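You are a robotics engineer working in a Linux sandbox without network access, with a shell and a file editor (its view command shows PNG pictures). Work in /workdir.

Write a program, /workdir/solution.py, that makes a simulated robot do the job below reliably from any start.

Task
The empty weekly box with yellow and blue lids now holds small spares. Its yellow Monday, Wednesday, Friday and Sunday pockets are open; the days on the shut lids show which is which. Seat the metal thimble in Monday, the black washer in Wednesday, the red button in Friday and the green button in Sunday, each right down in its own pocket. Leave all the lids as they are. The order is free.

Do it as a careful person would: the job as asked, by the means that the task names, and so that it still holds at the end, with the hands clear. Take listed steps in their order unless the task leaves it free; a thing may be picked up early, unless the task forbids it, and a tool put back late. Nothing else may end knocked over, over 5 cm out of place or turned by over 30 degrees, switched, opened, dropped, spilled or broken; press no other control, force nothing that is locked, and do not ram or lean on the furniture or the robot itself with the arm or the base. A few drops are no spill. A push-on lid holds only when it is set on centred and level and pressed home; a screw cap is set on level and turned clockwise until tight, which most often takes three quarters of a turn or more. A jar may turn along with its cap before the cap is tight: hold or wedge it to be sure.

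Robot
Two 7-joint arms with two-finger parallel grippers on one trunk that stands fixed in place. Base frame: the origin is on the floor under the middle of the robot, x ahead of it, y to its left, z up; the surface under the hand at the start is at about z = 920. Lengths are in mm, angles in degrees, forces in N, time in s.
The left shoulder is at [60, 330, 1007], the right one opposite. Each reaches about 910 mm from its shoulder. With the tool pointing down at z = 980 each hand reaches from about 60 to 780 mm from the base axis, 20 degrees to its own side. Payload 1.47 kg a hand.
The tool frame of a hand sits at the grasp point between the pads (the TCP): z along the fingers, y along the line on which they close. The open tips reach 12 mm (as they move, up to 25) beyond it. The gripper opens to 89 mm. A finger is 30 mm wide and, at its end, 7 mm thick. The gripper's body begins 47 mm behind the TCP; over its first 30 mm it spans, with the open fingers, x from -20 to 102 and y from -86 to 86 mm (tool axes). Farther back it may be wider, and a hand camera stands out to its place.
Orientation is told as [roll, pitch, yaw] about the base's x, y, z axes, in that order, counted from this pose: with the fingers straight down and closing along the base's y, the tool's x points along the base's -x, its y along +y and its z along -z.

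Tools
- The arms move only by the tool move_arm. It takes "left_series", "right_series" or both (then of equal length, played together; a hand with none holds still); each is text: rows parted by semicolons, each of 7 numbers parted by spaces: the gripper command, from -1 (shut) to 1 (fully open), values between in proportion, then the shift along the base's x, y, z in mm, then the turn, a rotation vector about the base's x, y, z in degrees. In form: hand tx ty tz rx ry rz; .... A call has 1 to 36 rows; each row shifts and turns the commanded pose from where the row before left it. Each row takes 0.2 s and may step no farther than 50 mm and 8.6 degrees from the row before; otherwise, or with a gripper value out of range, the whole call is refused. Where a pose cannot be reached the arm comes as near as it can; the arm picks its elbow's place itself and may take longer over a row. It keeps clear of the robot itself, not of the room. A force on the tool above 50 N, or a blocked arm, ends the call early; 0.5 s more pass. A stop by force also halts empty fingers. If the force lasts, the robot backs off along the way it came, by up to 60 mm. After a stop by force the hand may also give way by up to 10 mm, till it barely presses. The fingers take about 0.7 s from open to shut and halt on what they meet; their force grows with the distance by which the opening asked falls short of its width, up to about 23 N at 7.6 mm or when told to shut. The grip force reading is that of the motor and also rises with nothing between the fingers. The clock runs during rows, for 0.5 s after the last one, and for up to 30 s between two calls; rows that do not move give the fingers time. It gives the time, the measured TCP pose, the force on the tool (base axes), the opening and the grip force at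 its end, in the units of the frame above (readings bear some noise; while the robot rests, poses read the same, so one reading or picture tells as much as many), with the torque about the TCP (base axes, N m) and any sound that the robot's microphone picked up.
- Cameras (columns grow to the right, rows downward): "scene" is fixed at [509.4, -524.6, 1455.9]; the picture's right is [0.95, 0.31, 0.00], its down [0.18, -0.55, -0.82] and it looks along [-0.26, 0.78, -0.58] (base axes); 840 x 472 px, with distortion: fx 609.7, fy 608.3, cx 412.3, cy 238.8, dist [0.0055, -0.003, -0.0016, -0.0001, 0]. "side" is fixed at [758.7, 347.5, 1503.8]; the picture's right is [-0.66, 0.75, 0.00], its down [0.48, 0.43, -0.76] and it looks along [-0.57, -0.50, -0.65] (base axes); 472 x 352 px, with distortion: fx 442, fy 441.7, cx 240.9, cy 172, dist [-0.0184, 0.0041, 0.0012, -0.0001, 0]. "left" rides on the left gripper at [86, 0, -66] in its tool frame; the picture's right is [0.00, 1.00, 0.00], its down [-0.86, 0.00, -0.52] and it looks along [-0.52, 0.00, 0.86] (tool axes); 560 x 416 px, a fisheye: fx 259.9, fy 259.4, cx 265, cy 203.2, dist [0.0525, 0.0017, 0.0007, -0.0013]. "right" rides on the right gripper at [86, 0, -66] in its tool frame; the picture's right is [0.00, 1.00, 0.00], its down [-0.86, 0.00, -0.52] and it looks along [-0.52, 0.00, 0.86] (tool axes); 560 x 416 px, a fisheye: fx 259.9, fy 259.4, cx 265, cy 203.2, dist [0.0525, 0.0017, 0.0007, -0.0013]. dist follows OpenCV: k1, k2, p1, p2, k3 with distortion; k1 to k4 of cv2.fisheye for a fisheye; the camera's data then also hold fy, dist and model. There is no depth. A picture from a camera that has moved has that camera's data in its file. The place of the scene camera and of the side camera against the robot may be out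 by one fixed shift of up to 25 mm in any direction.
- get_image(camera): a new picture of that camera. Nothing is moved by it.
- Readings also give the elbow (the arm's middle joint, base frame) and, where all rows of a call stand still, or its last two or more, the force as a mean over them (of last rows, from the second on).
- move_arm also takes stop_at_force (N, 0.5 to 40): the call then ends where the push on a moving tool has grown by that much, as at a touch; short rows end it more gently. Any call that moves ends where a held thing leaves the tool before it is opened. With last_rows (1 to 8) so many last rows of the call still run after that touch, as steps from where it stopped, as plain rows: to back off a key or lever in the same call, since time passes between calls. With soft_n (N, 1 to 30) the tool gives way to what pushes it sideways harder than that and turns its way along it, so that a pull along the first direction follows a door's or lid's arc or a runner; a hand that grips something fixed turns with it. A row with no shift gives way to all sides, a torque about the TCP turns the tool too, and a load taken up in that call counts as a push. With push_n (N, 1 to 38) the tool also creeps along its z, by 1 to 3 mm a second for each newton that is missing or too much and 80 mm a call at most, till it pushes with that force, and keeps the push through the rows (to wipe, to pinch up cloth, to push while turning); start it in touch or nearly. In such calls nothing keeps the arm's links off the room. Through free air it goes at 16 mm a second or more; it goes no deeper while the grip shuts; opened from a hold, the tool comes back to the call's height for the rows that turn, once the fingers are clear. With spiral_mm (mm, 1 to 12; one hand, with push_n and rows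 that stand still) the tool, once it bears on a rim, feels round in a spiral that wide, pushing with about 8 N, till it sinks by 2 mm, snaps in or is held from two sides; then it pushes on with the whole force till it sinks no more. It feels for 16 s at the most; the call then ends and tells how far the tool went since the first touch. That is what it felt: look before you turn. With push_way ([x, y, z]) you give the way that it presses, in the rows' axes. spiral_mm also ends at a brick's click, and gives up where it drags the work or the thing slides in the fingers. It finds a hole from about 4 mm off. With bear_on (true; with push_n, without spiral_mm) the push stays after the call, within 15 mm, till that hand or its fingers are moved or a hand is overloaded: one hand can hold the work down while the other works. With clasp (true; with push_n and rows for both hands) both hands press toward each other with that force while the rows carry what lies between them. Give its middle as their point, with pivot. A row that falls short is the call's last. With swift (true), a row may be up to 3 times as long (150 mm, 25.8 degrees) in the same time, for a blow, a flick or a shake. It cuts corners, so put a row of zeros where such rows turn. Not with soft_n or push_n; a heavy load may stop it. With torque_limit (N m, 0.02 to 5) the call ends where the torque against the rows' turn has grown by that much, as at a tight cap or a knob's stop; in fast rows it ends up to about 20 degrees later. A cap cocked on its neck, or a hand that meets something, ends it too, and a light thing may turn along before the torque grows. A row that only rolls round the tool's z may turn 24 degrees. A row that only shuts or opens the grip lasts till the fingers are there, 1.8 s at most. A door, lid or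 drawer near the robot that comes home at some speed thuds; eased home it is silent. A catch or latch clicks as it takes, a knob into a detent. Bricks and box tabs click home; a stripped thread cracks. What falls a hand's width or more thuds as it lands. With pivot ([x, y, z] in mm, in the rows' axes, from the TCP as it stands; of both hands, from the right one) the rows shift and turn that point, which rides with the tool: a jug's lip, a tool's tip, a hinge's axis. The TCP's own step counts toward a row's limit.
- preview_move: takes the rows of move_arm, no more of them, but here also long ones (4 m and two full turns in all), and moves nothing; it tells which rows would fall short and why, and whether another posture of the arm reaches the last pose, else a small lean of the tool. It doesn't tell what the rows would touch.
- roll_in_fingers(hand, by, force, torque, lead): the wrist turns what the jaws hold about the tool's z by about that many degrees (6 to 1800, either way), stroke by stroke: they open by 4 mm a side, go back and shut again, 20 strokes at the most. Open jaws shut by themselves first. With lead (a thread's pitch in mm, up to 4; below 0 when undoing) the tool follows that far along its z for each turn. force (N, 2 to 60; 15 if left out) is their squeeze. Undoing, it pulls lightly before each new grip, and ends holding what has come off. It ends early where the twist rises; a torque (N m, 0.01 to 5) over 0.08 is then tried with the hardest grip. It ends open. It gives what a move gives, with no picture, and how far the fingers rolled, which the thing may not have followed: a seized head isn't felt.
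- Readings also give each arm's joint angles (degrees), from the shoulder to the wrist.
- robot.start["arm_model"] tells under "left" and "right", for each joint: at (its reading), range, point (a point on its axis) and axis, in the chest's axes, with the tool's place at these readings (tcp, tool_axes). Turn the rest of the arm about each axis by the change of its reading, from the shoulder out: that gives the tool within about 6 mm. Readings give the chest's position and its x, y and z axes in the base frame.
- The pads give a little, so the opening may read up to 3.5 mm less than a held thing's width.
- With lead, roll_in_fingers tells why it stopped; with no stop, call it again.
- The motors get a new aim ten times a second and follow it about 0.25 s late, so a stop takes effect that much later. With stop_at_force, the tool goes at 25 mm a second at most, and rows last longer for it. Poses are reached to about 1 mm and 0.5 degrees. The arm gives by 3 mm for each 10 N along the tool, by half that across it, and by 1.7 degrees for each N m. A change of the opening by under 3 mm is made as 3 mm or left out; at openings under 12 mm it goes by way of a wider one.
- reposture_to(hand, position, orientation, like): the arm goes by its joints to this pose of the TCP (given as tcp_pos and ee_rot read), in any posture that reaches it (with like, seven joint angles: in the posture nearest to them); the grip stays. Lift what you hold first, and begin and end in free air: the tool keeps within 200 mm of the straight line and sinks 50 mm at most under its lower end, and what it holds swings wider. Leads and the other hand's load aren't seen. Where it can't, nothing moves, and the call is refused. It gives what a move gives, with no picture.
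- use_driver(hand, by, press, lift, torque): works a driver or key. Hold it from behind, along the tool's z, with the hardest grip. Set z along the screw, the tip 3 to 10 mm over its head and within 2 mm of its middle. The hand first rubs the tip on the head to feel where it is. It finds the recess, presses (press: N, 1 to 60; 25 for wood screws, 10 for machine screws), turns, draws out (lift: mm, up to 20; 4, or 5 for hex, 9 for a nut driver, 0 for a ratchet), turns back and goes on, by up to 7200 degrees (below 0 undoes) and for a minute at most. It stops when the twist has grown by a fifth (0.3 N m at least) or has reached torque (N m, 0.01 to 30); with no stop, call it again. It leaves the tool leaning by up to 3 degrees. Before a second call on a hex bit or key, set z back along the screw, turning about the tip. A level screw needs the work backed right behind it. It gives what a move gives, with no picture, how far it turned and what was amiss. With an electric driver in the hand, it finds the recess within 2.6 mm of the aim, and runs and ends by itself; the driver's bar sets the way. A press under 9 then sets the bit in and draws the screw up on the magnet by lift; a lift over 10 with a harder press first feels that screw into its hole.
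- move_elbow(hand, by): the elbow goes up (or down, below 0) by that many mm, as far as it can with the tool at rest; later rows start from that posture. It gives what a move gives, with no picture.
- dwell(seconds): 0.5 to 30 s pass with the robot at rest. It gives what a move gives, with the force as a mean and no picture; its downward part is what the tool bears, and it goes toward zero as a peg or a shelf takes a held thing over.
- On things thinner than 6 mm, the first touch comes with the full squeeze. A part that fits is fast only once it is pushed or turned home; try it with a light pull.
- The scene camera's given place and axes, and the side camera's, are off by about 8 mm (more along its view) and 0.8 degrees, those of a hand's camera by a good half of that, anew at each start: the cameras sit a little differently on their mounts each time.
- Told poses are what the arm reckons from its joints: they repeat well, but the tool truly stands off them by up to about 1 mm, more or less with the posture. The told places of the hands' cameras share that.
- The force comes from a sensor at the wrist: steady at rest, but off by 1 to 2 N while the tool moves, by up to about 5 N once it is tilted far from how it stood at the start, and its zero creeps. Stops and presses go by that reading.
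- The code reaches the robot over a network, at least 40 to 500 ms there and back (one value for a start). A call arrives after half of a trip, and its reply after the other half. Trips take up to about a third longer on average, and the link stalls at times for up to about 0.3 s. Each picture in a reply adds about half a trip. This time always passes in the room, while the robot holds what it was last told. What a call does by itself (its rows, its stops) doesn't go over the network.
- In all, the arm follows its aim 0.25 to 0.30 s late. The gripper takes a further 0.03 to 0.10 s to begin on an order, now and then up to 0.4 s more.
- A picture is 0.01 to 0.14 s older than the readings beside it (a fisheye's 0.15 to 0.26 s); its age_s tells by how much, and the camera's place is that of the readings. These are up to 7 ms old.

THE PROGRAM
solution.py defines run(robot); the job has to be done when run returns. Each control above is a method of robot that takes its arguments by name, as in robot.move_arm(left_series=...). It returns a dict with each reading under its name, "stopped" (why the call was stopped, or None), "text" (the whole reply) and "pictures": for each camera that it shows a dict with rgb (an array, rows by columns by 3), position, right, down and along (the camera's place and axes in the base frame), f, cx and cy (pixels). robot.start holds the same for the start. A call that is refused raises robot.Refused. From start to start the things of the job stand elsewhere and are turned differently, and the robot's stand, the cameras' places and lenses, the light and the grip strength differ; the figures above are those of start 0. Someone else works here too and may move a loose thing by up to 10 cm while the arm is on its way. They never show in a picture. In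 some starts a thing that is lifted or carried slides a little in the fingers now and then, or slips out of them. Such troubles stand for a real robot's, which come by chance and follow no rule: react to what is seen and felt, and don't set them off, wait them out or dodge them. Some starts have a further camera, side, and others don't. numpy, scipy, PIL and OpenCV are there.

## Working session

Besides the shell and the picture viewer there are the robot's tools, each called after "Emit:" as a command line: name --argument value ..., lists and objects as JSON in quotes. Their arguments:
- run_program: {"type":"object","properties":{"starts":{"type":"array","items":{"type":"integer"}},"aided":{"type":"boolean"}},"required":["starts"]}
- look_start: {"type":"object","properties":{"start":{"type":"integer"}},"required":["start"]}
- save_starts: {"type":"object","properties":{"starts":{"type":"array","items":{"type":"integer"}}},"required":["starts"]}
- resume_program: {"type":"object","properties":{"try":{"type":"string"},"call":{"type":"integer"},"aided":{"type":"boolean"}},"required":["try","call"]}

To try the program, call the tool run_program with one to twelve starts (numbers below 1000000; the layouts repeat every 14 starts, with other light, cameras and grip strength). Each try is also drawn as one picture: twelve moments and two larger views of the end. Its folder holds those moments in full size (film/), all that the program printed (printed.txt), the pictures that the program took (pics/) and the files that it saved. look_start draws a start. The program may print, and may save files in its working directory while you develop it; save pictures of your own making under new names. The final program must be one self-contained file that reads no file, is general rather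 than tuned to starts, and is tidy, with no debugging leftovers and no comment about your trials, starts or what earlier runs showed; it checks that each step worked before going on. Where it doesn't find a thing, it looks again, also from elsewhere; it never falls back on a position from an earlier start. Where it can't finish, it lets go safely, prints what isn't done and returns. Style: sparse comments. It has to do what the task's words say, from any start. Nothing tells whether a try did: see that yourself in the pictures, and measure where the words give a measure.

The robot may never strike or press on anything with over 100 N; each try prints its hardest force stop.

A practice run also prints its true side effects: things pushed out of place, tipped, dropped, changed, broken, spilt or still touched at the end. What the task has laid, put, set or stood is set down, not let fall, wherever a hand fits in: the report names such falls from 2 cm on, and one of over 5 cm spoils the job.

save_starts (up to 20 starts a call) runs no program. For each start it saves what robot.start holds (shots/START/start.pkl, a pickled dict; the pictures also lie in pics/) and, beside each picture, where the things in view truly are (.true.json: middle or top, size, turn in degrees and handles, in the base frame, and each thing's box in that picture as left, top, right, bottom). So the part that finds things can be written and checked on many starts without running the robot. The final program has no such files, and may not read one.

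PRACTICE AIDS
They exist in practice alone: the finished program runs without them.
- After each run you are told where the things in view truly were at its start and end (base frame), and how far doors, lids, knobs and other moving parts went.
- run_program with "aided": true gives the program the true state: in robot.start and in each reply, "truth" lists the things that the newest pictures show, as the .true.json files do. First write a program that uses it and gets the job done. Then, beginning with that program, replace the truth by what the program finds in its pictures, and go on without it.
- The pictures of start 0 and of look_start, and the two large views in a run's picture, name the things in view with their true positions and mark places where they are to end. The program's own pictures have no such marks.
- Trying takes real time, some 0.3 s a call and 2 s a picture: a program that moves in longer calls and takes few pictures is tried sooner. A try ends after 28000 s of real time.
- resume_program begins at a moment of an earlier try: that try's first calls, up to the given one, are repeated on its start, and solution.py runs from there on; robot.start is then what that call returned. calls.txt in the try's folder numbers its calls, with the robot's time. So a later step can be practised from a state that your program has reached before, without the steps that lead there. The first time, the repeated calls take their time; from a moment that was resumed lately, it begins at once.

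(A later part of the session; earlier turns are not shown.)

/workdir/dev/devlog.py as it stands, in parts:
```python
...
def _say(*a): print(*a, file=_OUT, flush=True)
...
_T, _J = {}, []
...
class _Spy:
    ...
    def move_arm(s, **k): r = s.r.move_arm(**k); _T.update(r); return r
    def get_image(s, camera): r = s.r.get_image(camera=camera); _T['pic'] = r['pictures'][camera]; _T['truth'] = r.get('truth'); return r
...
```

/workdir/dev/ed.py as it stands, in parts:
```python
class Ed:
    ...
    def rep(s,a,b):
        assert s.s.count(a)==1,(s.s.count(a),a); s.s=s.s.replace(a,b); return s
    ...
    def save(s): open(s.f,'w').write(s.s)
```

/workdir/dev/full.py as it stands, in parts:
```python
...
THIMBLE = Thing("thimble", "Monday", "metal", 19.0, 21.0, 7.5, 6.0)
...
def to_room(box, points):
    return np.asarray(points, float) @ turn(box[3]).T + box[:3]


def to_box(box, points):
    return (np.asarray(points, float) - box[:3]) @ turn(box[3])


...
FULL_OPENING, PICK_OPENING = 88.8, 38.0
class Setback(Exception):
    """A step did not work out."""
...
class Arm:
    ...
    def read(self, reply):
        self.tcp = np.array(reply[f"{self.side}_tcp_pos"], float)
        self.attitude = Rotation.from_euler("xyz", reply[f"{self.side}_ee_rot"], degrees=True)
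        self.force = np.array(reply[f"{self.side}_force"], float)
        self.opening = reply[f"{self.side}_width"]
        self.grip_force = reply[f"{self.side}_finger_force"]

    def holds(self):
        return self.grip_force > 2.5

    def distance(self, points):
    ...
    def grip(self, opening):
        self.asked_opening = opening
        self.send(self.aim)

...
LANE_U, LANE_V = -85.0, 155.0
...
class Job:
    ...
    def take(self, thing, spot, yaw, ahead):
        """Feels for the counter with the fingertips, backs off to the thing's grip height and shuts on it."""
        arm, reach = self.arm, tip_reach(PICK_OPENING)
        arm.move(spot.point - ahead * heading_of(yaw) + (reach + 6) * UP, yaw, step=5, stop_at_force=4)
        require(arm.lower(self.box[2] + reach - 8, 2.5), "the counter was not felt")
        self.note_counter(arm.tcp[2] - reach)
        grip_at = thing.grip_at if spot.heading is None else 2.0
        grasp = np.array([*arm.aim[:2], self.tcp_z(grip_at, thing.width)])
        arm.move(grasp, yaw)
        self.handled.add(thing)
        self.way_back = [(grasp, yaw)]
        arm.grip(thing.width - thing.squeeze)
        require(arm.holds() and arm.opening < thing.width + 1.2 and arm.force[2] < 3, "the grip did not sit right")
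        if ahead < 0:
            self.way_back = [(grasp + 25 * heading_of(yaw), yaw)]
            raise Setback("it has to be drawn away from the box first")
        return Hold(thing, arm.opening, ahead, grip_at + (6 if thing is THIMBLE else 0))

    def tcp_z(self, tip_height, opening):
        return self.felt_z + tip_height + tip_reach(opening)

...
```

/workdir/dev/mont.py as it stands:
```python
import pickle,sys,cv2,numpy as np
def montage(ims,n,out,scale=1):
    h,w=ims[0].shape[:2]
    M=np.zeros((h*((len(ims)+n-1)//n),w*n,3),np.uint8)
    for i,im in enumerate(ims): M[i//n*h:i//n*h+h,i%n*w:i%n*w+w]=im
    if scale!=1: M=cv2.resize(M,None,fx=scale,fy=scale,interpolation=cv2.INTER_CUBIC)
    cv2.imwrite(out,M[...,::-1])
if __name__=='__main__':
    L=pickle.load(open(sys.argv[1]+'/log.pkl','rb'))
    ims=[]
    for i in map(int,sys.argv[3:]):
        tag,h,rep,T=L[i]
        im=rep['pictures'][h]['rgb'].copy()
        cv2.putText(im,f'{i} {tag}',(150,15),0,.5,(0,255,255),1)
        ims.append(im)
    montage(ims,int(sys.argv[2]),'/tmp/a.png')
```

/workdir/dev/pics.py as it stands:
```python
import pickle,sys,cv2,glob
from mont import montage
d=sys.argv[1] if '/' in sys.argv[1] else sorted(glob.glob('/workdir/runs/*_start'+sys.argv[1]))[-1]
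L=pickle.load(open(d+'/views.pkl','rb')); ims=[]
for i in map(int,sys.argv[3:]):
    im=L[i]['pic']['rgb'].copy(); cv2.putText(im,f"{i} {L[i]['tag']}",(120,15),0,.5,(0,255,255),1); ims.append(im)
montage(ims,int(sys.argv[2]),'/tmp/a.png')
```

```bash
cd /workdir/dev && python3 pics.py 5312 3 7 8 9 10 11 12
```

```text
(no output)
```

View /tmp/a.png

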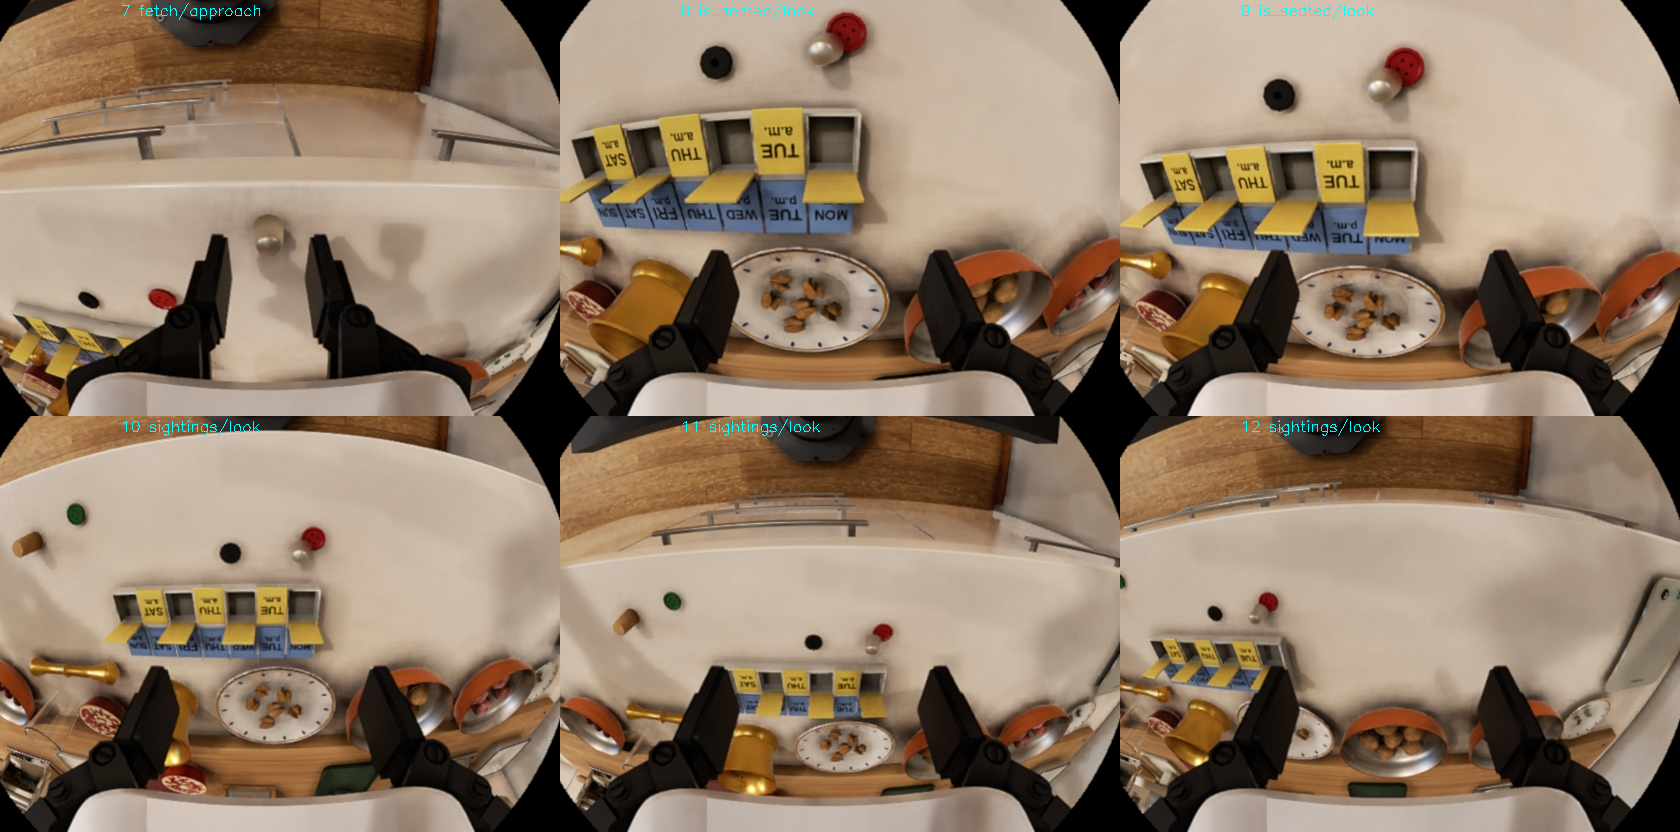

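```bash
cd /workdir && cat > solution.py <<'E'
def run(robot):
    def mv(w, rows, **k):
        g = max(2*w/88.8-1, -1)
        r = robot.move_arm(left_series=";".join(f"{g:.4f} {a} {b} {c} 0 0 0" for a,b,c in rows), **k)
        print(w, r['time_s'], r['left_tcp_pos'], 'w', r['left_width'], 'gf', r['left_finger_force'], r['stopped'])
        return r
    s = robot.start
    print(s['text'])
    r = mv(13, [(0,0,0)]*2)
    r = mv(13, [(0,0,0)]*2)
    r = robot.get_image(camera='left')
    r = mv(13, [(0,0,10),(0,0,0)])
    r = robot.get_image(camera='left')
    r = mv(10, [(0,0,0)]*2)
    r = mv(7, [(0,0,0)]*2)
    r = mv(0, [(0,0,0)]*2)
    print(r['text'])
E
```

```text
(no output)
```

Emit:
resume_program --try "015_start5312" --call 25

```text
start 5312: the program ran to its end; ended at 39 s after 8 calls; force stops 0; side effects: thimble is still touched; picture: runs/016_start5312/film.png
truly, at the start (base frame, mm): thimble middle [380.0, 189.0, 930.0], turned -86.0 degrees; monday morning cell top [519.0, 96.0, 922.0], turned -90.0 degrees; tap washer middle [466.0, 23.0, 922.0], turned 58.0 degrees; wednesday morning cell top [519.0, 32.0, 922.0], turned -90.0 degrees; red coat button middle [452.0, 104.0, 922.0], turned -28.0 degrees; friday morning cell top [519.0, -32.0, 922.0], turned -90.0 degrees; green coat button middle [409.0, -146.0, 922.0], turned 136.0 degrees; sunday morning cell top [519.0, -96.0, 922.0], turned -90.0 degrees; bottle cork middle [430.0, -220.0, 937.0], turned -90.0 degrees; sunday morning lid middle [535.0, -96.0, 960.0], turned to 85.0 degrees (shut 0.0, open 85.0); saturday morning lid middle [516.0, -64.0, 939.0], turned to -0.0 degrees (shut 0.0, open 85.0); friday morning lid middle [535.0, -32.0, 960.0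], turned to 85.0 degrees (shut 0.0, open 85.0); thursday morning lid middle [517.0, 0.0, 939.0], turned to -0.0 degrees (shut 0.0, open 85.0); sunday evening lid middle [563.0, -96.0, 939.0], turned to -0.0 degrees (shut 0.0, open 85.0); saturday evening lid middle [563.0, -64.0, 939.0], turned to -0.0 degrees (shut 0.0, open 85.0); monday morning lid middle [535.0, 96.0, 960.0], turned to 85.0 degrees (shut 0.0, open 85.0)
truly, at the end (base frame, mm): thimble middle [463.0, 93.0, 953.0], turned -86.0 degrees; monday morning cell top [519.0, 96.0, 922.0], turned -90.0 degrees; tap washer middle [466.0, 23.0, 922.0], turned 58.0 degrees; wednesday morning cell top [519.0, 32.0, 922.0], turned -90.0 degrees; red coat button middle [452.0, 104.0, 922.0], turned -28.0 degrees; friday morning cell top [519.0, -32.0, 922.0], turned -90.0 degrees; green coat button middle [409.0, -146.0, 922.0], turned 136.0 degrees; sunday morning cell top [519.0, -96.0, 922.0], turned -90.0 degrees; tuesday morning lid middle [517.0, 64.0, 939.0], turned to -0.0 degrees (shut 0.0, open 85.0); monday morning lid middle [535.0, 96.0, 960.0], turned to 85.0 degrees (shut 0.0, open 85.0); wednesday morning lid middle [535.0, 32.0, 960.0], turned to 85.0 degrees (shut 0.0, open 85.0); monday evening lid middle [564.0, 96.0, 939.0], turned to -0.0 degrees (shut 0.0, open 85.0); thursday morning lid middle [517.0, 0.0, 939.0], turned to -0.0 degrees (shut 0.0, open 85.0); tuesday evening lid middle [564.0, 64.0, 939.0], turned to -0.0 degrees (shut 0.0, open 85.0); wednesday evening lid middle [564.0, 32.0, 939.0], turned to -0.0 degrees (shut 0.0, open 85.0); weekly pill box middle [540.0, 0.0, 929.0], turned -90.0 degrees
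truly, parts that move: sunday morning lid turns from 0 (shut) to 85 (open) degrees: 85 at the start, 85 to 85 on the way, 85 at the end; saturday morning lid turns from 0 (shut) to 85 (open) degrees: -0 at the start, -0 to -0 on the way, -0 at the end; friday morning lid turns from 0 (shut) to 85 (open) degrees: 85 at the start, 85 to 85 on the way, 85 at the end; thursday morning lid turns from 0 (shut) to 85 (open) degrees: -0 at the start, -0 to -0 on the way, -0 at the end; sunday evening lid turns from 0 (shut) to 85 (open) degrees: -0 at the start, -0 to -0 on the way, -0 at the end; saturday evening lid turns from 0 (shut) to 85 (open) degrees: -0 at the start, -0 to -0 on the way, -0 at the end; monday morning lid turns from 0 (shut) to 85 (open) degrees: 85 at the start, 85 to 85 on the way, 85 at the end; tuesday morning lid turns from 0 (shut) to 85 (open) degrees: -0 at the start, -0 to -0 on the way, -0 at the end
time_s: 32.4
left_tcp_pos: [456.0, 92.4, 965.7]
left_ee_rot: [-0.4, 0.3, 0.2]
left_force: [0.1, 0.2, -0.1]
left_wrist_torque: [-0.03, 0.03, -0.01]
left_width: 16.6
left_finger_force: 0.2
left_joint angles: [37.1, -1.2, -6.3, 118.6, 0.3, 62.7, -149.2]
left_elbow: [100.1, 307.1, 1301.2]
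right_tcp_pos: [300.3, -380.5, 1149.9]
right_ee_rot: [0.0, 0.1, -0.1]
right_force: [0.2, 0.0, 0.1]
right_wrist_torque: [0.0, 0.03, 0.0]
right_width: 88.9
right_finger_force: 0.0
right_joint angles: [49.8, -53.7, -28.1, 119.5, -23.7, 109.2, -155.8]
right_elbow: [-56.3, -505.0, 1218.0]
left joints allow a turn about the tool's z of: [20.0, -320.0]
chest position: [0.2, -0.2, 1007.0]
chest axes: [[1.0, 0.0, 0.0], [0.0, 1.0, 0.0], [0.0, 0.0, 1.0]]
13 33.4 [455.8, 93.1, 965.6] w 16.6 gf 6.5 None
13 34.4 [455.8, 93.1, 965.6] w 16.6 gf 5.8 None
13 35.6 [455.7, 93.3, 975.8] w 16.6 gf 5.9 None
10 36.9 [455.6, 93.4, 975.5] w 16.6 gf 21.2 None
7 37.9 [455.6, 93.4, 975.6] w 16.6 gf 21.1 None
0 39.0 [455.6, 93.4, 975.6] w 16.6 gf 21.4 None
time_s: 39.0
left_tcp_pos: [455.6, 93.4, 975.6]
left_ee_rot: [-0.4, 0.3, 0.2]
left_force: [0.2, 0.0, -0.1]
left_mean force: [0.19, 0.05, -0.07]
left_wrist_torque: [-0.01, 0.04, 0.0]
left_width: 16.6
left_finger_force: 21.4
left_joint angles: [37.0, -1.8, -6.3, 117.6, 0.3, 64.3, -149.2]
left_elbow: [98.2, 309.0, 1302.0]
right_tcp_pos: [300.3, -380.5, 1149.9]
right_ee_rot: [0.0, 0.1, -0.1]
right_force: [0.2, 0.0, 0.1]
right_mean force: [0.18, 0.02, 0.11]
right_wrist_torque: [0.0, 0.03, 0.0]
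right_width: 88.9
right_finger_force: 0.1
right_joint angles: [49.8, -53.7, -28.1, 119.5, -23.7, 109.2, -155.8]
right_elbow: [-56.3, -505.0, 1218.0]
left joints allow a turn about the tool's z of: [20.0, -320.0]
chest position: [0.2, -0.2, 1007.0]
chest axes: [[1.0, 0.0, 0.0], [0.0, 1.0, 0.0], [0.0, 0.0, 1.0]]
```

```bash
cd /workdir/dev && grep -n "PIC" ../runs/015_start5312/out.txt | tail -32 | awk '{printf "%s %s; ", $3,$4}'; python3 pics.py 015_start5312/../../runs/015_start5312 3 0 2>/dev/null; python3 - <<'E'
import pickle,cv2,numpy as np
from mont import montage
A=pickle.load(open('/workdir/runs/015_start5312/views.pkl','rb')); B=pickle.load(open('/workdir/runs/015_start4807/views.pkl','rb'))
ia=[i for i,l in enumerate(A) if l['tag'].startswith('is_seated')][-2:]
ia=ia+[ia[-1]+1]
print(ia)
ims=[A[i]['pic']['rgb'] for i in ia]+[B[i]['pic']['rgb'] for i in (15,16,17)]
montage(ims,3,'/tmp/a.png')
E
```

```text
53 is_seated/hand_over_to; 54 is_seated/hand_over_to; 55 is_seated/hand_over_to; 56 is_seated/hand_over_to; 57 is_seated/look; 58 is_seated/look; 59 sightings/look; 60 sightings/look; 61 sightings/look; 62 sightings/look; 63 sightings/hand_over_to; 64 sightings/hand_over_to; 65 sightings/hand_over_to; 66 sightings/hand_over_to; 67 sightings/look; 68 sightings/look; 69 sightings/look; 70 hover_over/hand_over_to; 71 hover_over/hand_over_to; 72 hover_over/hand_over_to; 73 hover_over/hand_over_to; 74 hover_over/look; 75 sightings/hand_over_to; 76 sightings/hand_over_to; 77 sightings/hand_over_to; 78 sightings/hand_over_to; 79 sightings/look; 80 hover_over/hand_over_to; 81 hover_over/hand_over_to; 82 hover_over/hand_over_to; 83 hover_over/hand_over_to; 84 hover_over/look; [57, 58, 59]
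```

View /tmp/a.png

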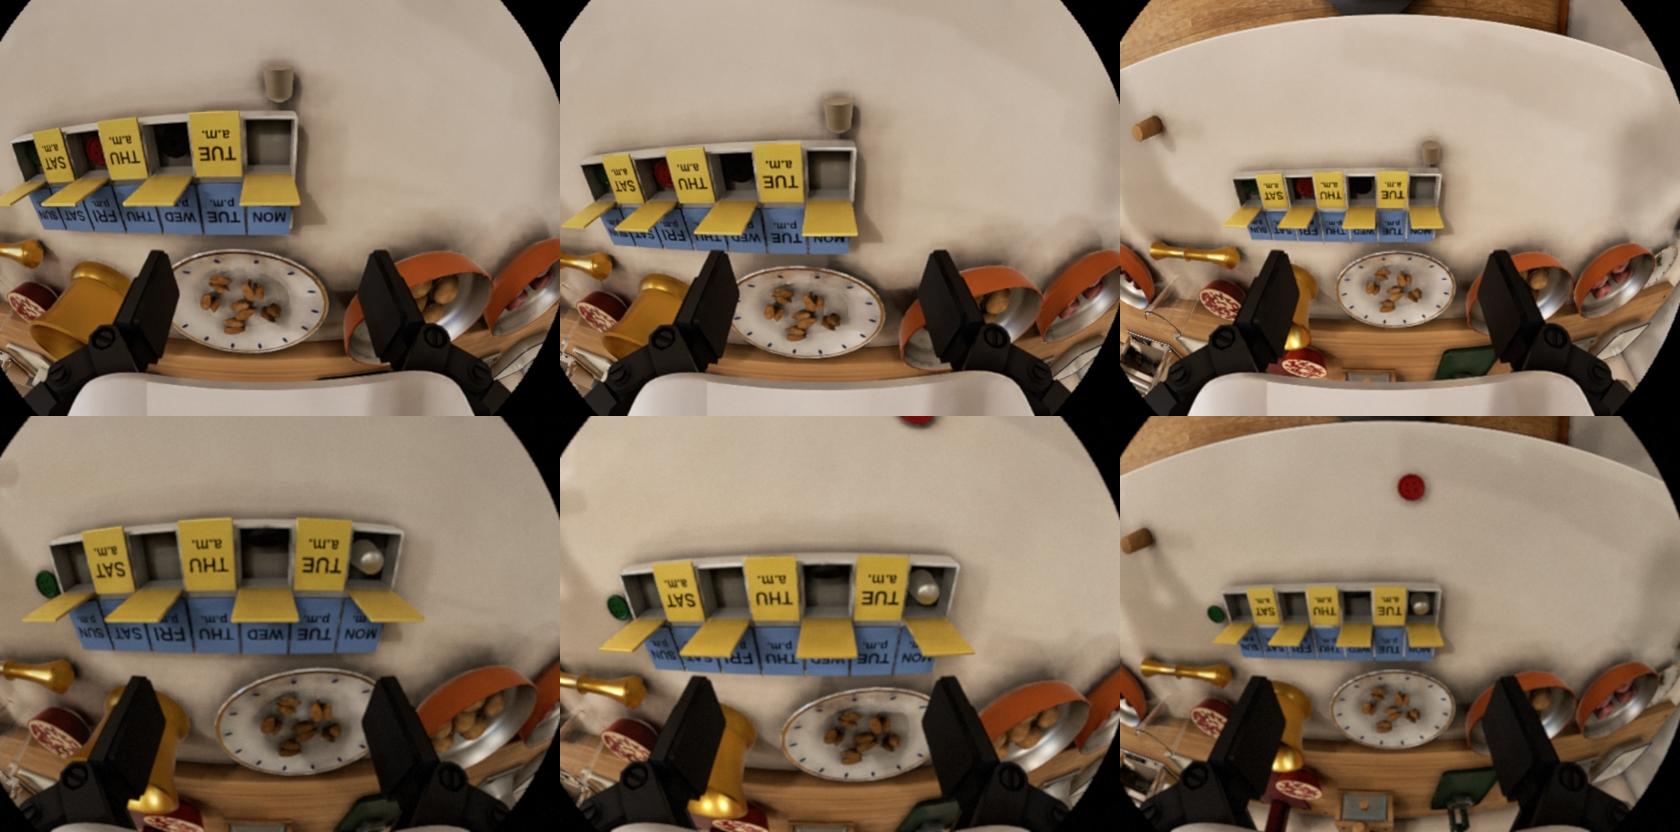

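```bash
cd /workdir/dev && cat ed.py && python3 - <<'E'
from ed import Ed
e=Ed('ctl.py')
e.rep('''        return self.grip_force > 2.5
''','''        return self.opening > self.asked_opening + 1.2 or self.grip_force > 2.5
''')
e.rep('''        arm.grip(thing.width - thing.squeeze)
''','''        arm.grip(thing.width - thing.squeeze)
        if arm.holds() and arm.grip_force < 8:
            arm.grip(arm.asked_opening - 3)
''')
e.save()
E
cat > chaos.py <<'E'


# ---- dev: drop things on purpose to practise the recovery
import random as _rnd
_R = _rnd.Random(); _DROPS = {}; _PLAN = {}
_WHERE = CHAOS_WHERE
_carry = Job.carry
def _truth(name):
    key = {'thimble': 'thimble', 'black washer': 'washer', 'red button': 'red', 'green button': 'green'}[name]
    return [t for t in (_T.get('truth') or []) if key in str(t.get('name'))]
def _c(self, hold, u, v, yaw, over):
    arm, name = self.arm, hold.thing.name
    if not _DROPS: _R.seed(int(abs(arm.tcp[0] * 1000 + arm.tcp[1] * 10)) + CHAOS_SEED)
    _DROPS.setdefault(name, 0)
    plan = _PLAN.setdefault(name, _R.choice(_WHERE[hold.thing is THIMBLE]))
    to = to_room(self.box, [u, v, 0]); to[2] = self.tcp_z(over + 3.3 + hold.hang, arm.opening)
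    d = to - arm.aim; L = np.linalg.norm(d)
    kind = 'cross' if u > -45 and over >= 20 else 'rise' if over >= 20 and abs(u - LANE_U) < 1 else 'low' if L > 25 else None
    if _DROPS[name] >= CHAOS_N or kind != plan:
        return _carry(self, hold, u, v, yaw, over)
    _DROPS[name] += 1; del _PLAN[name]
    f = _R.uniform(*CHAOS_SPAN) if kind == 'cross' else _R.uniform(0.4, 1)
    g0, g1 = 2 * arm.asked_opening / FULL_OPENING - 1, 2 * (arm.opening + 5) / FULL_OPENING - 1
    n0, n1 = max(1, math.ceil(f * L / 20)), max(1, math.ceil((1 - f) * L / 20))
    rows = [[g0, *d * f / n0, 0, 0, 0]] * n0 + [[g1, *d * (1 - f) / n1, 0, 0, 0]] * n1 + [[g1] + [0] * 6]
    arm.read(arm.robot.move_arm(**{f"{arm.side}_series": ";".join(" ".join(f"{x:.4f}" for x in r) for r in rows)}))
    arm.aim = to
    _say('DROP', name, kind, 'at', to_box(self.box, to - d * (1 - f))[:2] + [hold.ahead, 0])
    arm.grip(arm.asked_opening)
    _T['dropped'] = name
    raise Setback('dropped on purpose')
Job.carry = _c
_seated = Job.is_seated
def _is(self, thing):
    r = _seated(self, thing)
    _say('STATE', thing.name, r, [(to_box(self.box, t.get('middle')), t.get('turn')) for t in _truth(thing.name)], 'pic', len(_LOG) - 1)
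    return r
Job.is_seated = _is
E
cat > build.sh <<'E'
#!/bin/bash
cd /workdir/dev
if [ "$1" = final ]; then cat vis.py ctl.py > ../solution.py
elif [ "$1" = chaos ]; then (cat vis.py ctl.py devlog.py; echo; echo "$2"; cat chaos.py) > ../solution.py
else cat vis.py ctl.py devlog.py > ../solution.py; fi
cat vis.py ctl.py > full.py
python3 -m py_compile ../solution.py && (python3 -m pyflakes full.py 2>/dev/null; wc -l ../solution.py)
E
python3 -c "
import json,glob;print(json.load(open(sorted(glob.glob('/workdir/shots/*/pics/*right.true.json')+glob.glob('/workdir/shots/*/*right.true.json'))[0])))" | cut -c1-700
./build.sh chaos "CHAOS_WHERE=(['cross'],['cross','rise']); CHAOS_N=2; CHAOS_SEED=0; CHAOS_SPAN=(0.35,0.9)"
```

```text
class Ed:
    def __init__(s,f): s.f=f; s.s=open(f).read()
    def rep(s,a,b):
        assert s.s.count(a)==1,(s.s.count(a),a); s.s=s.s.replace(a,b); return s
    def span(s,a,b,new):
        i=s.s.index(a); j=s.s.index(b,i) if b else len(s.s); s.s=s.s[:i]+new+s.s[j:]; return s
    def save(s): open(s.f,'w').write(s.s)
{'time_s': 0.0, 'things': [{'name': 'thimble', 'centre': [462.0, 157.0, 930.0], 'size': [19.0, 19.0, 21.0], 'yaw': 177.0, 'tilt': 0, 'foot_top_z': [920.0, 941.0], 'box': [425, 176, 437, 188]}, {'name': 'monday morning cell', 'top': [469.0, 96.0, 922.0], 'size': [28.0, 32.0], 'yaw': -90.0}, {'name': 'tap washer', 'centre': [376.0, -70.0, 922.0], 'size': [22.0, 22.0, 4.0], 'yaw': -59.0, 'tilt': 0, 'foot_top_z': [920.0, 924.0], 'box': [309, 121, 325, 135]}, {'name': 'wednesday morning cell', 'top': [469.0, 32.0, 922.0], 'size': [28.0, 32.0], 'yaw': -90.0}, {'name': 'red coat button', 'centre': [371.0, 14.0, 922.0], 'size': [25.0, 25.0, 4.0], 'yaw': -44.0, 'tilt': 0, 'foot_top_z': [920.0, 924.0]
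965 ../solution.py
```

```bash
cd /workdir/dev && sed -i "s/\[(to_box(self.box, t.get('middle')), t.get('turn')) for t in _truth(thing.name)\]/[(to_box(self.box, t['centre']), 'yaw', t.get('yaw'), 'tilt', t.get('tilt'), t.get('foot_top_z')) for t in _truth(thing.name)]/" chaos.py && ./build.sh chaos "CHAOS_WHERE=(['cross'],['cross','rise']); CHAOS_N=2; CHAOS_SEED=0; CHAOS_SPAN=(0.35,0.9)"
```

```text
965 ../solution.py
```

Emit:
run_program --starts '[5312,4807,4201,4605,4908]' --aided true

```text
start 5312: the program ran to its end; ended at 611 s after 532 calls; force stops 0; side effects: none; picture: runs/017_start5312/film.png
truly, at the start (base frame, mm): thimble middle [380.0, 189.0, 930.0], turned -86.0 degrees; monday morning cell top [519.0, 96.0, 922.0], turned -90.0 degrees; tap washer middle [466.0, 23.0, 922.0], turned 58.0 degrees; wednesday morning cell top [519.0, 32.0, 922.0], turned -90.0 degrees; red coat button middle [452.0, 104.0, 922.0], turned -28.0 degrees; friday morning cell top [519.0, -32.0, 922.0], turned -90.0 degrees; green coat button middle [409.0, -146.0, 922.0], turned 136.0 degrees; sunday morning cell top [519.0, -96.0, 922.0], turned -90.0 degrees; bottle cork middle [430.0, -220.0, 937.0], turned -90.0 degrees; sunday morning lid middle [535.0, -96.0, 960.0], turned to 85.0 degrees (shut 0.0, open 85.0); saturday morning lid middle [516.0, -64.0, 939.0], turned to -0.0 degrees (shut 0.0, open 85.0); friday morning lid middle [535.0, -32.0, 960.0], turned to 85.0 degrees (shut 0.0, open 85.0); thursday morning lid middle [517.0, 0.0, 939.0], turned to -0.0 degrees (shut 0.0, open 85.0); sunday evening lid middle [563.0, -96.0, 939.0], turned to -0.0 degrees (shut 0.0, open 85.0); saturday evening lid middle [563.0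, -64.0, 939.0], turned to -0.0 degrees (shut 0.0, open 85.0); monday morning lid middle [535.0, 96.0, 960.0], turned to 85.0 degrees (shut 0.0, open 85.0)
truly, at the end (base frame, mm): thimble middle [478.0, 94.0, 928.0], turned -154.0 degrees; monday morning cell top [519.0, 96.0, 922.0], turned -90.0 degrees; tap washer middle [516.0, 33.0, 924.0], turned 122.0 degrees; wednesday morning cell top [519.0, 32.0, 922.0], turned -90.0 degrees; red coat button middle [491.0, -37.0, 931.0], turned -23.0 degrees; friday morning cell top [519.0, -32.0, 922.0], turned -90.0 degrees; green coat button middle [494.0, -95.0, 932.0], turned 85.0 degrees; sunday morning cell top [519.0, -96.0, 922.0], turned -90.0 degrees; bottle cork middle [430.0, -220.0, 937.0], turned -90.0 degrees; kitchen scale tare button middle [424.0, 645.0, 939.0], slid to -0.0 (shut 0.0, open 2.0); brass pestle middle [622.0, -238.0, 936.0], turned 179.0 degrees; sunday morning lid middle [535.0, -96.0, 960.0], turned to 85.0 degrees (shut 0.0, open 85.0); monday morning lid middle [535.0, 96.0, 960.0], turned to 85.0 degrees (shut 0.0, open 85.0); chilled lamb cube middle [651.0, 450.0, 937.0], turned 180.0 degrees; sour cherry middle [662.0, -451.0, 934.0], turned 139.0 degrees; walnut middle [662.0, 281.0, 939.0], turned -144.0 degrees
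truly, parts that move: sunday morning lid turns from 0 (shut) to 85 (open) degrees: 85 at the start, 85 to 85 on the way, 85 at the end; saturday morning lid turns from 0 (shut) to 85 (open) degrees: -0 at the start, -0 to -0 on the way, -0 at the end; friday morning lid turns from 0 (shut) to 85 (open) degrees: 85 at the start, 85 to 85 on the way, 85 at the end; thursday morning lid turns from 0 (shut) to 85 (open) degrees: -0 at the start, -0 to -0 on the way, -0 at the end; sunday evening lid turns from 0 (shut) to 85 (open) degrees: -0 at the start, -0 to -0 on the way, -0 at the end; saturday evening lid turns from 0 (shut) to 85 (open) degrees: -0 at the start, -0 to -0 on the way, -0 at the end; monday morning lid turns from 0 (shut) to 85 (open) degrees: 85 at the start, 85 to 85 on the way, 85 at the end; tuesday morning lid turns from 0 (shut) to 85 (open) degrees: -0 at the start, -0 to -0 on the way, -0 at the end
thimble: dropped on purpose
thimble: dropped on purpose
thimble: it is no longer where it was seen
thimble: it is no longer where it was seen
thimble: it is no longer where it was seen
thimble: it is no longer where it was seen
black washer: dropped on purpose
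red button: dropped on purpose
red button: it was not found
green button: dropped on purpose
green button: dropped on purpose
green button: it was not found
thimble: it is no longer where it was seen
thimble: the grip did not sit right
thimble: it is no longer where it was seen
thimble: it is no longer where it was seen
thimble: it is no longer where it was seen
thimble: the grip did not sit right
red button: it was not found
green button: it was not found
Not done: the thimble is not seated in Monday.
Not done: the red button is not seated in Friday.
Not done: the green button is not seated in Sunday.

start 4807: the program ran to its end; ended at 436 s after 349 calls; force stops 1, the hardest at 50 N; side effects: none; picture: runs/017_start4807/film.png
truly, at the start (base frame, mm): thimble middle [571.0, 131.0, 930.0], turned 142.0 degrees; monday morning cell top [519.0, 46.0, 922.0], turned -90.0 degrees; tap washer middle [470.0, -78.0, 922.0], turned -113.0 degrees; wednesday morning cell top [519.0, -18.0, 922.0], turned -90.0 degrees; red coat button middle [408.0, 32.0, 922.0], turned -80.0 degrees; friday morning cell top [519.0, -82.0, 922.0], turned -90.0 degrees; green coat button middle [535.0, -193.0, 922.0], turned -85.0 degrees; sunday morning cell top [519.0, -146.0, 922.0], turned -90.0 degrees; bottle cork middle [430.0, -270.0, 937.0], turned -90.0 degrees; monday morning lid middle [535.0, 46.0, 960.0], turned to 85.0 degrees (shut 0.0, open 85.0); sunday morning lid middle [535.0, -146.0, 960.0], turned to 85.0 degrees (shut 0.0, open 85.0); saturday morning lid middle [516.0, -114.0, 939.0], turned to -0.0 degrees (shut 0.0, open 85.0); friday morning lid middle [535.0, -82.0, 960.0], turned to 85.0 degrees (shut 0.0, open 85.0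); tuesday morning lid middle [517.0, 14.0, 939.0], turned to -0.0 degrees (shut 0.0, open 85.0); wednesday morning lid middle [535.0, -18.0, 960.0], turned to 85.0 degrees (shut 0.0, open 85.0); monday evening lid middle [564.0, 46.0, 939.0], turned to -0.0 degrees (shut 0.0, open 85.0)
truly, at the end (base frame, mm): thimble middle [527.0, 48.0, 933.0], turned 45.0 degrees; monday morning cell top [519.0, 46.0, 922.0], turned -90.0 degrees; tap washer middle [493.0, -19.0, 931.0], turned -90.0 degrees; wednesday morning cell top [519.0, -18.0, 922.0], turned -90.0 degrees; red coat button middle [516.0, -84.0, 924.0], turned -99.0 degrees; friday morning cell top [519.0, -82.0, 922.0], turned -90.0 degrees; green coat button middle [520.0, -147.0, 924.0], turned 7.0 degrees; sunday morning cell top [519.0, -146.0, 922.0], turned -90.0 degrees; bottle cork middle [430.0, -270.0, 937.0], turned -90.0 degrees; sunday morning lid middle [535.0, -146.0, 960.0], turned to 85.0 degrees (shut 0.0, open 85.0); brass pestle middle [622.0, -288.0, 936.0], turned 179.0 degrees; saturday morning lid middle [516.0, -114.0, 939.0], turned to -0.0 degrees (shut 0.0, open 85.0); kitchen scale middle [510.0, 650.0, 929.0], turned -90.0 degrees; sunday evening lid middle [563.0, -146.0, 939.0], turned to -0.0 degrees (shut 0.0, open 85.0); chilled lamb cube middle [651.0, 400.0, 937.0], turned 180.0 degrees; friday morning lid middle [535.0, -82.0, 960.0], turned to 85.0 degrees (shut 0.0, open 85.0)
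truly, parts that move: monday morning lid turns from 0 (shut) to 85 (open) degrees: 85 at the start, 85 to 85 on the way, 85 at the end; sunday morning lid turns from 0 (shut) to 85 (open) degrees: 85 at the start, 85 to 85 on the way, 85 at the end; saturday morning lid turns from 0 (shut) to 85 (open) degrees: -0 at the start, -0 to -0 on the way, -0 at the end; friday morning lid turns from 0 (shut) to 85 (open) degrees: 85 at the start, 85 to 85 on the way, 85 at the end; tuesday morning lid turns from 0 (shut) to 85 (open) degrees: -0 at the start, -0 to -0 on the way, -0 at the end; wednesday morning lid turns from 0 (shut) to 85 (open) degrees: 85 at the start, 85 to 85 on the way, 85 at the end; monday evening lid turns from 0 (shut) to 85 (open) degrees: -0 at the start, -0 to -0 on the way, -0 at the end; tuesday evening lid turns from 0 (shut) to 85 (open) degrees: -0 at the start, -0 to -0 on the way, -0 at the end
thimble: dropped on purpose
thimble: it is no longer where it was seen
thimble: dropped on purpose
thimble: it was not found
black washer: dropped on purpose
black washer: it was not found
red button: dropped on purpose
green button: the grip did not sit right
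green button: dropped on purpose
thimble: it was not found
black washer: it was not found
Not done: the thimble is not seated in Monday.
Not done: the black washer is not seated in Wednesday.

start 4201: the program ran to its end; ended at 527 s after 519 calls; force stops 0; side effects: none; picture: runs/017_start4201/film.png
truly, at the start (base frame, mm): thimble middle [425.0, 266.0, 930.0], turned 46.0 degrees; monday morning cell top [469.0, 146.0, 922.0], turned -90.0 degrees; tap washer middle [356.0, 12.0, 922.0], turned 59.0 degrees; wednesday morning cell top [469.0, 82.0, 922.0], turned -90.0 degrees; red coat button middle [342.0, 171.0, 922.0], turned 39.0 degrees; friday morning cell top [469.0, 18.0, 922.0], turned -90.0 degrees; green coat button middle [396.0, -31.0, 922.0], turned 47.0 degrees; sunday morning cell top [469.0, -46.0, 922.0], turned -90.0 degrees; sunday morning lid middle [485.0, -46.0, 960.0], turned to 85.0 degrees (shut 0.0, open 85.0); monday morning lid middle [485.0, 146.0, 960.0], turned to 85.0 degrees (shut 0.0, open 85.0); bottle cork middle [380.0, -170.0, 937.0], turned -90.0 degrees; friday morning lid middle [485.0, 18.0, 960.0], turned to 85.0 degrees (shut 0.0, open 85.0); saturday morning lid middle [466.0, -14.0, 939.0], turned to -0.0 degrees (shut 0.0, open 85.0); tuesday morning lid middle [467.0, 114.0, 939.0], turned to -0.0 degrees (shut 0.0, open 85.0); sunday evening lid middle [513.0, -46.0, 939.0], turned to -0.0 degrees (shut 0.0, open 85.0); wednesday morning lid middle [485.0, 82.0, 960.0], turned to 85.0 degrees (shut 0.0, open 85.0)
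truly, at the end (base frame, mm): thimble middle [461.0, 149.0, 932.0], turned -26.0 degrees; monday morning cell top [469.0, 146.0, 922.0], turned -90.0 degrees; tap washer middle [458.0, 83.0, 932.0], turned 66.0 degrees; wednesday morning cell top [469.0, 82.0, 922.0], turned -90.0 degrees; red coat button middle [464.0, 19.0, 924.0], turned 27.0 degrees; friday morning cell top [469.0, 18.0, 922.0], turned -90.0 degrees; green coat button middle [473.0, -48.0, 924.0], turned 59.0 degrees; sunday morning cell top [469.0, -46.0, 922.0], turned -90.0 degrees; bottle cork middle [380.0, -170.0, 937.0], turned -90.0 degrees; monday morning lid middle [485.0, 146.0, 960.0], turned to 85.0 degrees (shut 0.0, open 85.0); walnut middle [598.0, 288.0, 939.0], turned -72.0 degrees; tuesday morning lid middle [467.0, 114.0, 939.0], turned to -0.0 degrees (shut 0.0, open 85.0); sour cherry middle [612.0, -401.0, 934.0], turned 139.0 degrees; walnut middle [612.0, 331.0, 939.0], turned -144.0 degrees; monday evening lid middle [514.0, 146.0, 939.0], turned to -0.0 degrees (shut 0.0, open 85.0); sour cherry middle [614.0, -427.0, 934.0], turned -119.0 degrees
truly, parts that move: sunday morning lid turns from 0 (shut) to 85 (open) degrees: 85 at the start, 85 to 85 on the way, 85 at the end; monday morning lid turns from 0 (shut) to 85 (open) degrees: 85 at the start, 85 to 85 on the way, 85 at the end; friday morning lid turns from 0 (shut) to 85 (open) degrees: 85 at the start, 85 to 85 on the way, 85 at the end; saturday morning lid turns from 0 (shut) to 85 (open) degrees: -0 at the start, -0 to -0 on the way, -0 at the end; tuesday morning lid turns from 0 (shut) to 85 (open) degrees: -0 at the start, -0 to -0 on the way, -0 at the end; sunday evening lid turns from 0 (shut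) to 85 (open) degrees: -0 at the start, -0 to -0 on the way, -0 at the end; wednesday morning lid turns from 0 (shut) to 85 (open) degrees: 85 at the start, 85 to 85 on the way, 85 at the end; monday evening lid turns from 0 (shut) to 85 (open) degrees: -0 at the start, -0 to -0 on the way, -0 at the end
thimble: dropped on purpose
thimble: dropped on purpose
black washer: dropped on purpose
black washer: dropped on purpose
black washer: it was not found
red button: there is no room for the fingers round it
red button: there is no room for the fingers round it
red button: there is no room for the fingers round it
red button: there is no room for the fingers round it
red button: there is no room for the fingers round it
red button: there is no room for the fingers round it
green button: dropped on purpose
black washer: it was not found
red button: dropped on purpose
Not done: the black washer is not seated in Wednesday.

start 4605: the program ran to its end; ended at 386 s after 302 calls; force stops 0; side effects: none; picture: runs/017_start4605/film.png
truly, at the start (base frame, mm): thimble middle [447.0, 24.0, 930.0], turned -38.0 degrees; monday morning cell top [569.0, 46.0, 922.0], turned -90.0 degrees; tap washer middle [509.0, -72.0, 922.0], turned -101.0 degrees; wednesday morning cell top [569.0, -18.0, 922.0], turned -90.0 degrees; red coat button middle [457.0, -36.0, 922.0], turned -18.0 degrees; friday morning cell top [569.0, -82.0, 922.0], turned -90.0 degrees; green coat button middle [577.0, -203.0, 922.0], turned -52.0 degrees; sunday morning cell top [569.0, -146.0, 922.0], turned -90.0 degrees; bottle cork middle [480.0, -270.0, 937.0], turned -90.0 degrees; monday morning lid middle [585.0, 46.0, 960.0], turned to 85.0 degrees (shut 0.0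, open 85.0); tuesday morning lid middle [567.0, 14.0, 939.0], turned to -0.0 degrees (shut 0.0, open 85.0); wednesday morning lid middle [585.0, -18.0, 960.0], turned to 85.0 degrees (shut 0.0, open 85.0); monday evening lid middle [614.0, 46.0, 939.0], turned to -0.0 degrees (shut 0.0, open 85.0); thursday morning lid middle [566.0, -50.0, 939.0], turned to -0.0 degrees (shut 0.0, open 85.0); sunday morning lid middle [585.0, -146.0, 960.0], turned to 85.0 degrees (shut 0.0, open 85.0); tuesday evening lid middle [614.0, 14.0, 939.0], turned to -0.0 degrees (shut 0.0, open 85.0)
truly, at the end (base frame, mm): thimble middle [564.0, 47.0, 932.0], turned -67.0 degrees; monday morning cell top [569.0, 46.0, 922.0], turned -90.0 degrees; tap washer middle [549.0, -20.0, 940.0], turned -99.0 degrees; wednesday morning cell top [569.0, -18.0, 922.0], turned -90.0 degrees; red coat button middle [544.0, -87.0, 931.0], turned 39.0 degrees; friday morning cell top [569.0, -82.0, 922.0], turned -90.0 degrees; green coat button middle [555.0, -147.0, 934.0], turned -87.0 degrees; sunday morning cell top [569.0, -146.0, 922.0], turned -90.0 degrees; bottle cork middle [480.0, -270.0, 937.0], turned -90.0 degrees; kitchen scale tare button middle [474.0, 595.0, 939.0], slid to -0.0 (shut 0.0, open 2.0); sunday morning lid middle [585.0, -146.0, 960.0], turned to 85.0 degrees (shut 0.0, open 85.0); saturday morning lid middle [566.0, -114.0, 939.0], turned to -0.0 degrees (shut 0.0, open 85.0); kitchen scale middle [560.0, 650.0, 929.0], turned -90.0 degrees; brass pestle middle [672.0, -288.0, 936.0], turned 179.0 degrees; sunday evening lid middle [613.0, -146.0, 939.0], turned to -0.0 degrees (shut 0.0, open 85.0)
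truly, parts that move: monday morning lid turns from 0 (shut) to 85 (open) degrees: 85 at the start, 85 to 85 on the way, 85 at the end; tuesday morning lid turns from 0 (shut) to 85 (open) degrees: -0 at the start, -0 to -0 on the way, -0 at the end; wednesday morning lid turns from 0 (shut) to 85 (open) degrees: 85 at the start, 85 to 85 on the way, 85 at the end; monday evening lid turns from 0 (shut) to 85 (open) degrees: -0 at the start, -0 to -0 on the way, -0 at the end; thursday morning lid turns from 0 (shut) to 85 (open) degrees: -0 at the start, -0 to -0 on the way, -0 at the end; sunday morning lid turns from 0 (shut) to 85 (open) degrees: 85 at the start, 85 to 85 on the way, 85 at the end; tuesday evening lid turns from 0 (shut) to 85 (open) degrees: -0 at the start, -0 to -0 on the way, -0 at the end; friday morning lid turns from 0 (shut) to 85 (open) degrees: 85 at the start, 85 to 85 on the way, 85 at the end
thimble: dropped on purpose
thimble: dropped on purpose
black washer: dropped on purpose
red button: dropped on purpose
red button: it was not found
green button: dropped on purpose
green button: it was not found
red button: it was not found
green button: it was not found
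Not done: the red button is not seated in Friday.
Not done: the green button is not seated in Sunday.

start 4908: the program ran to its end; ended at 510 s after 345 calls; force stops 0; side effects: none; picture: runs/017_start4908/film.png
truly, at the start (base frame, mm): thimble middle [380.0, 230.0, 930.0], turned -4.0 degrees; monday morning cell top [469.0, 96.0, 922.0], turned -90.0 degrees; tap washer middle [330.0, -44.0, 922.0], turned -168.0 degrees; wednesday morning cell top [469.0, 32.0, 922.0], turned -90.0 degrees; red coat button middle [335.0, 48.0, 922.0], turned 39.0 degrees; friday morning cell top [469.0, -32.0, 922.0], turned -90.0 degrees; green coat button middle [415.0, -105.0, 922.0], turned -117.0 degrees; sunday morning cell top [469.0, -96.0, 922.0], turned -90.0 degrees; sunday morning lid middle [485.0, -96.0, 960.0], turned to 85.0 degrees (shut 0.0, open 85.0); friday morning lid middle [485.0, -32.0, 960.0], turned to 85.0 degrees (shut 0.0, open 85.0); saturday morning lid middle [466.0, -64.0, 939.0], turned to -0.0 degrees (shut 0.0, open 85.0); bottle cork middle [380.0, -220.0, 937.0], turned -90.0 degrees; thursday morning lid middle [467.0, 0.0, 939.0], turned to -0.0 degrees (shut 0.0, open 85.0); sunday evening lid middle [513.0, -96.0, 939.0], turned to -0.0 degrees (shut 0.0, open 85.0); wednesday morning lid middle [485.0, 32.0, 960.0], turned to 85.0 degrees (shut 0.0, open 85.0); saturday evening lid middle [513.0, -64.0, 939.0], turned to -0.0 degrees (shut 0.0, open 85.0)
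truly, at the end (base frame, mm): thimble middle [465.0, 93.0, 930.0], turned 139.0 degrees; monday morning cell top [469.0, 96.0, 922.0], turned -90.0 degrees; tap washer middle [445.0, 32.0, 931.0], turned -147.0 degrees; wednesday morning cell top [469.0, 32.0, 922.0], turned -90.0 degrees; red coat button middle [467.0, -31.0, 924.0], turned 15.0 degrees; friday morning cell top [469.0, -32.0, 922.0], turned -90.0 degrees; green coat button middle [468.0, -96.0, 924.0], turned -136.0 degrees; sunday morning cell top [469.0, -96.0, 922.0], turned -90.0 degrees; bottle cork middle [380.0, -220.0, 937.0], turned -90.0 degrees; chilled lamb cube middle [601.0, 450.0, 937.0], turned 180.0 degrees; brass pestle middle [572.0, -238.0, 936.0], turned 179.0 degrees; sour cherry middle [612.0, -451.0, 934.0], turned 139.0 degrees; sunday morning lid middle [485.0, -96.0, 960.0], turned to 85.0 degrees (shut 0.0, open 85.0); monday morning lid middle [485.0, 96.0, 960.0], turned to 85.0 degrees (shut 0.0, open 85.0); walnut middle [612.0, 281.0, 939.0], turned -144.0 degrees; walnut middle [598.0, 238.0, 939.0], turned -72.0 degrees
truly, parts that move: sunday morning lid turns from 0 (shut) to 85 (open) degrees: 85 at the start, 85 to 85 on the way, 85 at the end; friday morning lid turns from 0 (shut) to 85 (open) degrees: 85 at the start, 85 to 85 on the way, 85 at the end; saturday morning lid turns from 0 (shut) to 85 (open) degrees: -0 at the start, -0 to -0 on the way, -0 at the end; thursday morning lid turns from 0 (shut) to 85 (open) degrees: -0 at the start, -0 to -0 on the way, -0 at the end; sunday evening lid turns from 0 (shut) to 85 (open) degrees: -0 at the start, -0 to -0 on the way, -0 at the end; wednesday morning lid turns from 0 (shut) to 85 (open) degrees: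 85 at the start, 85 to 85 on the way, 85 at the end; saturday evening lid turns from 0 (shut) to 85 (open) degrees: -0 at the start, -0 to -0 on the way, -0 at the end; monday morning lid turns from 0 (shut) to 85 (open) degrees: 85 at the start, 85 to 85 on the way, 85 at the end
thimble: dropped on purpose
thimble: dropped on purpose
thimble: it was not found
black washer: dropped on purpose
black washer: it was not found
red button: dropped on purpose
red button: dropped on purpose
green button: dropped on purpose
green button: dropped on purpose
thimble: it was not found
black washer: it was not found
Not done: the thimble is not seated in Monday.
Not done: the black washer is not seated in Wednesday.
```

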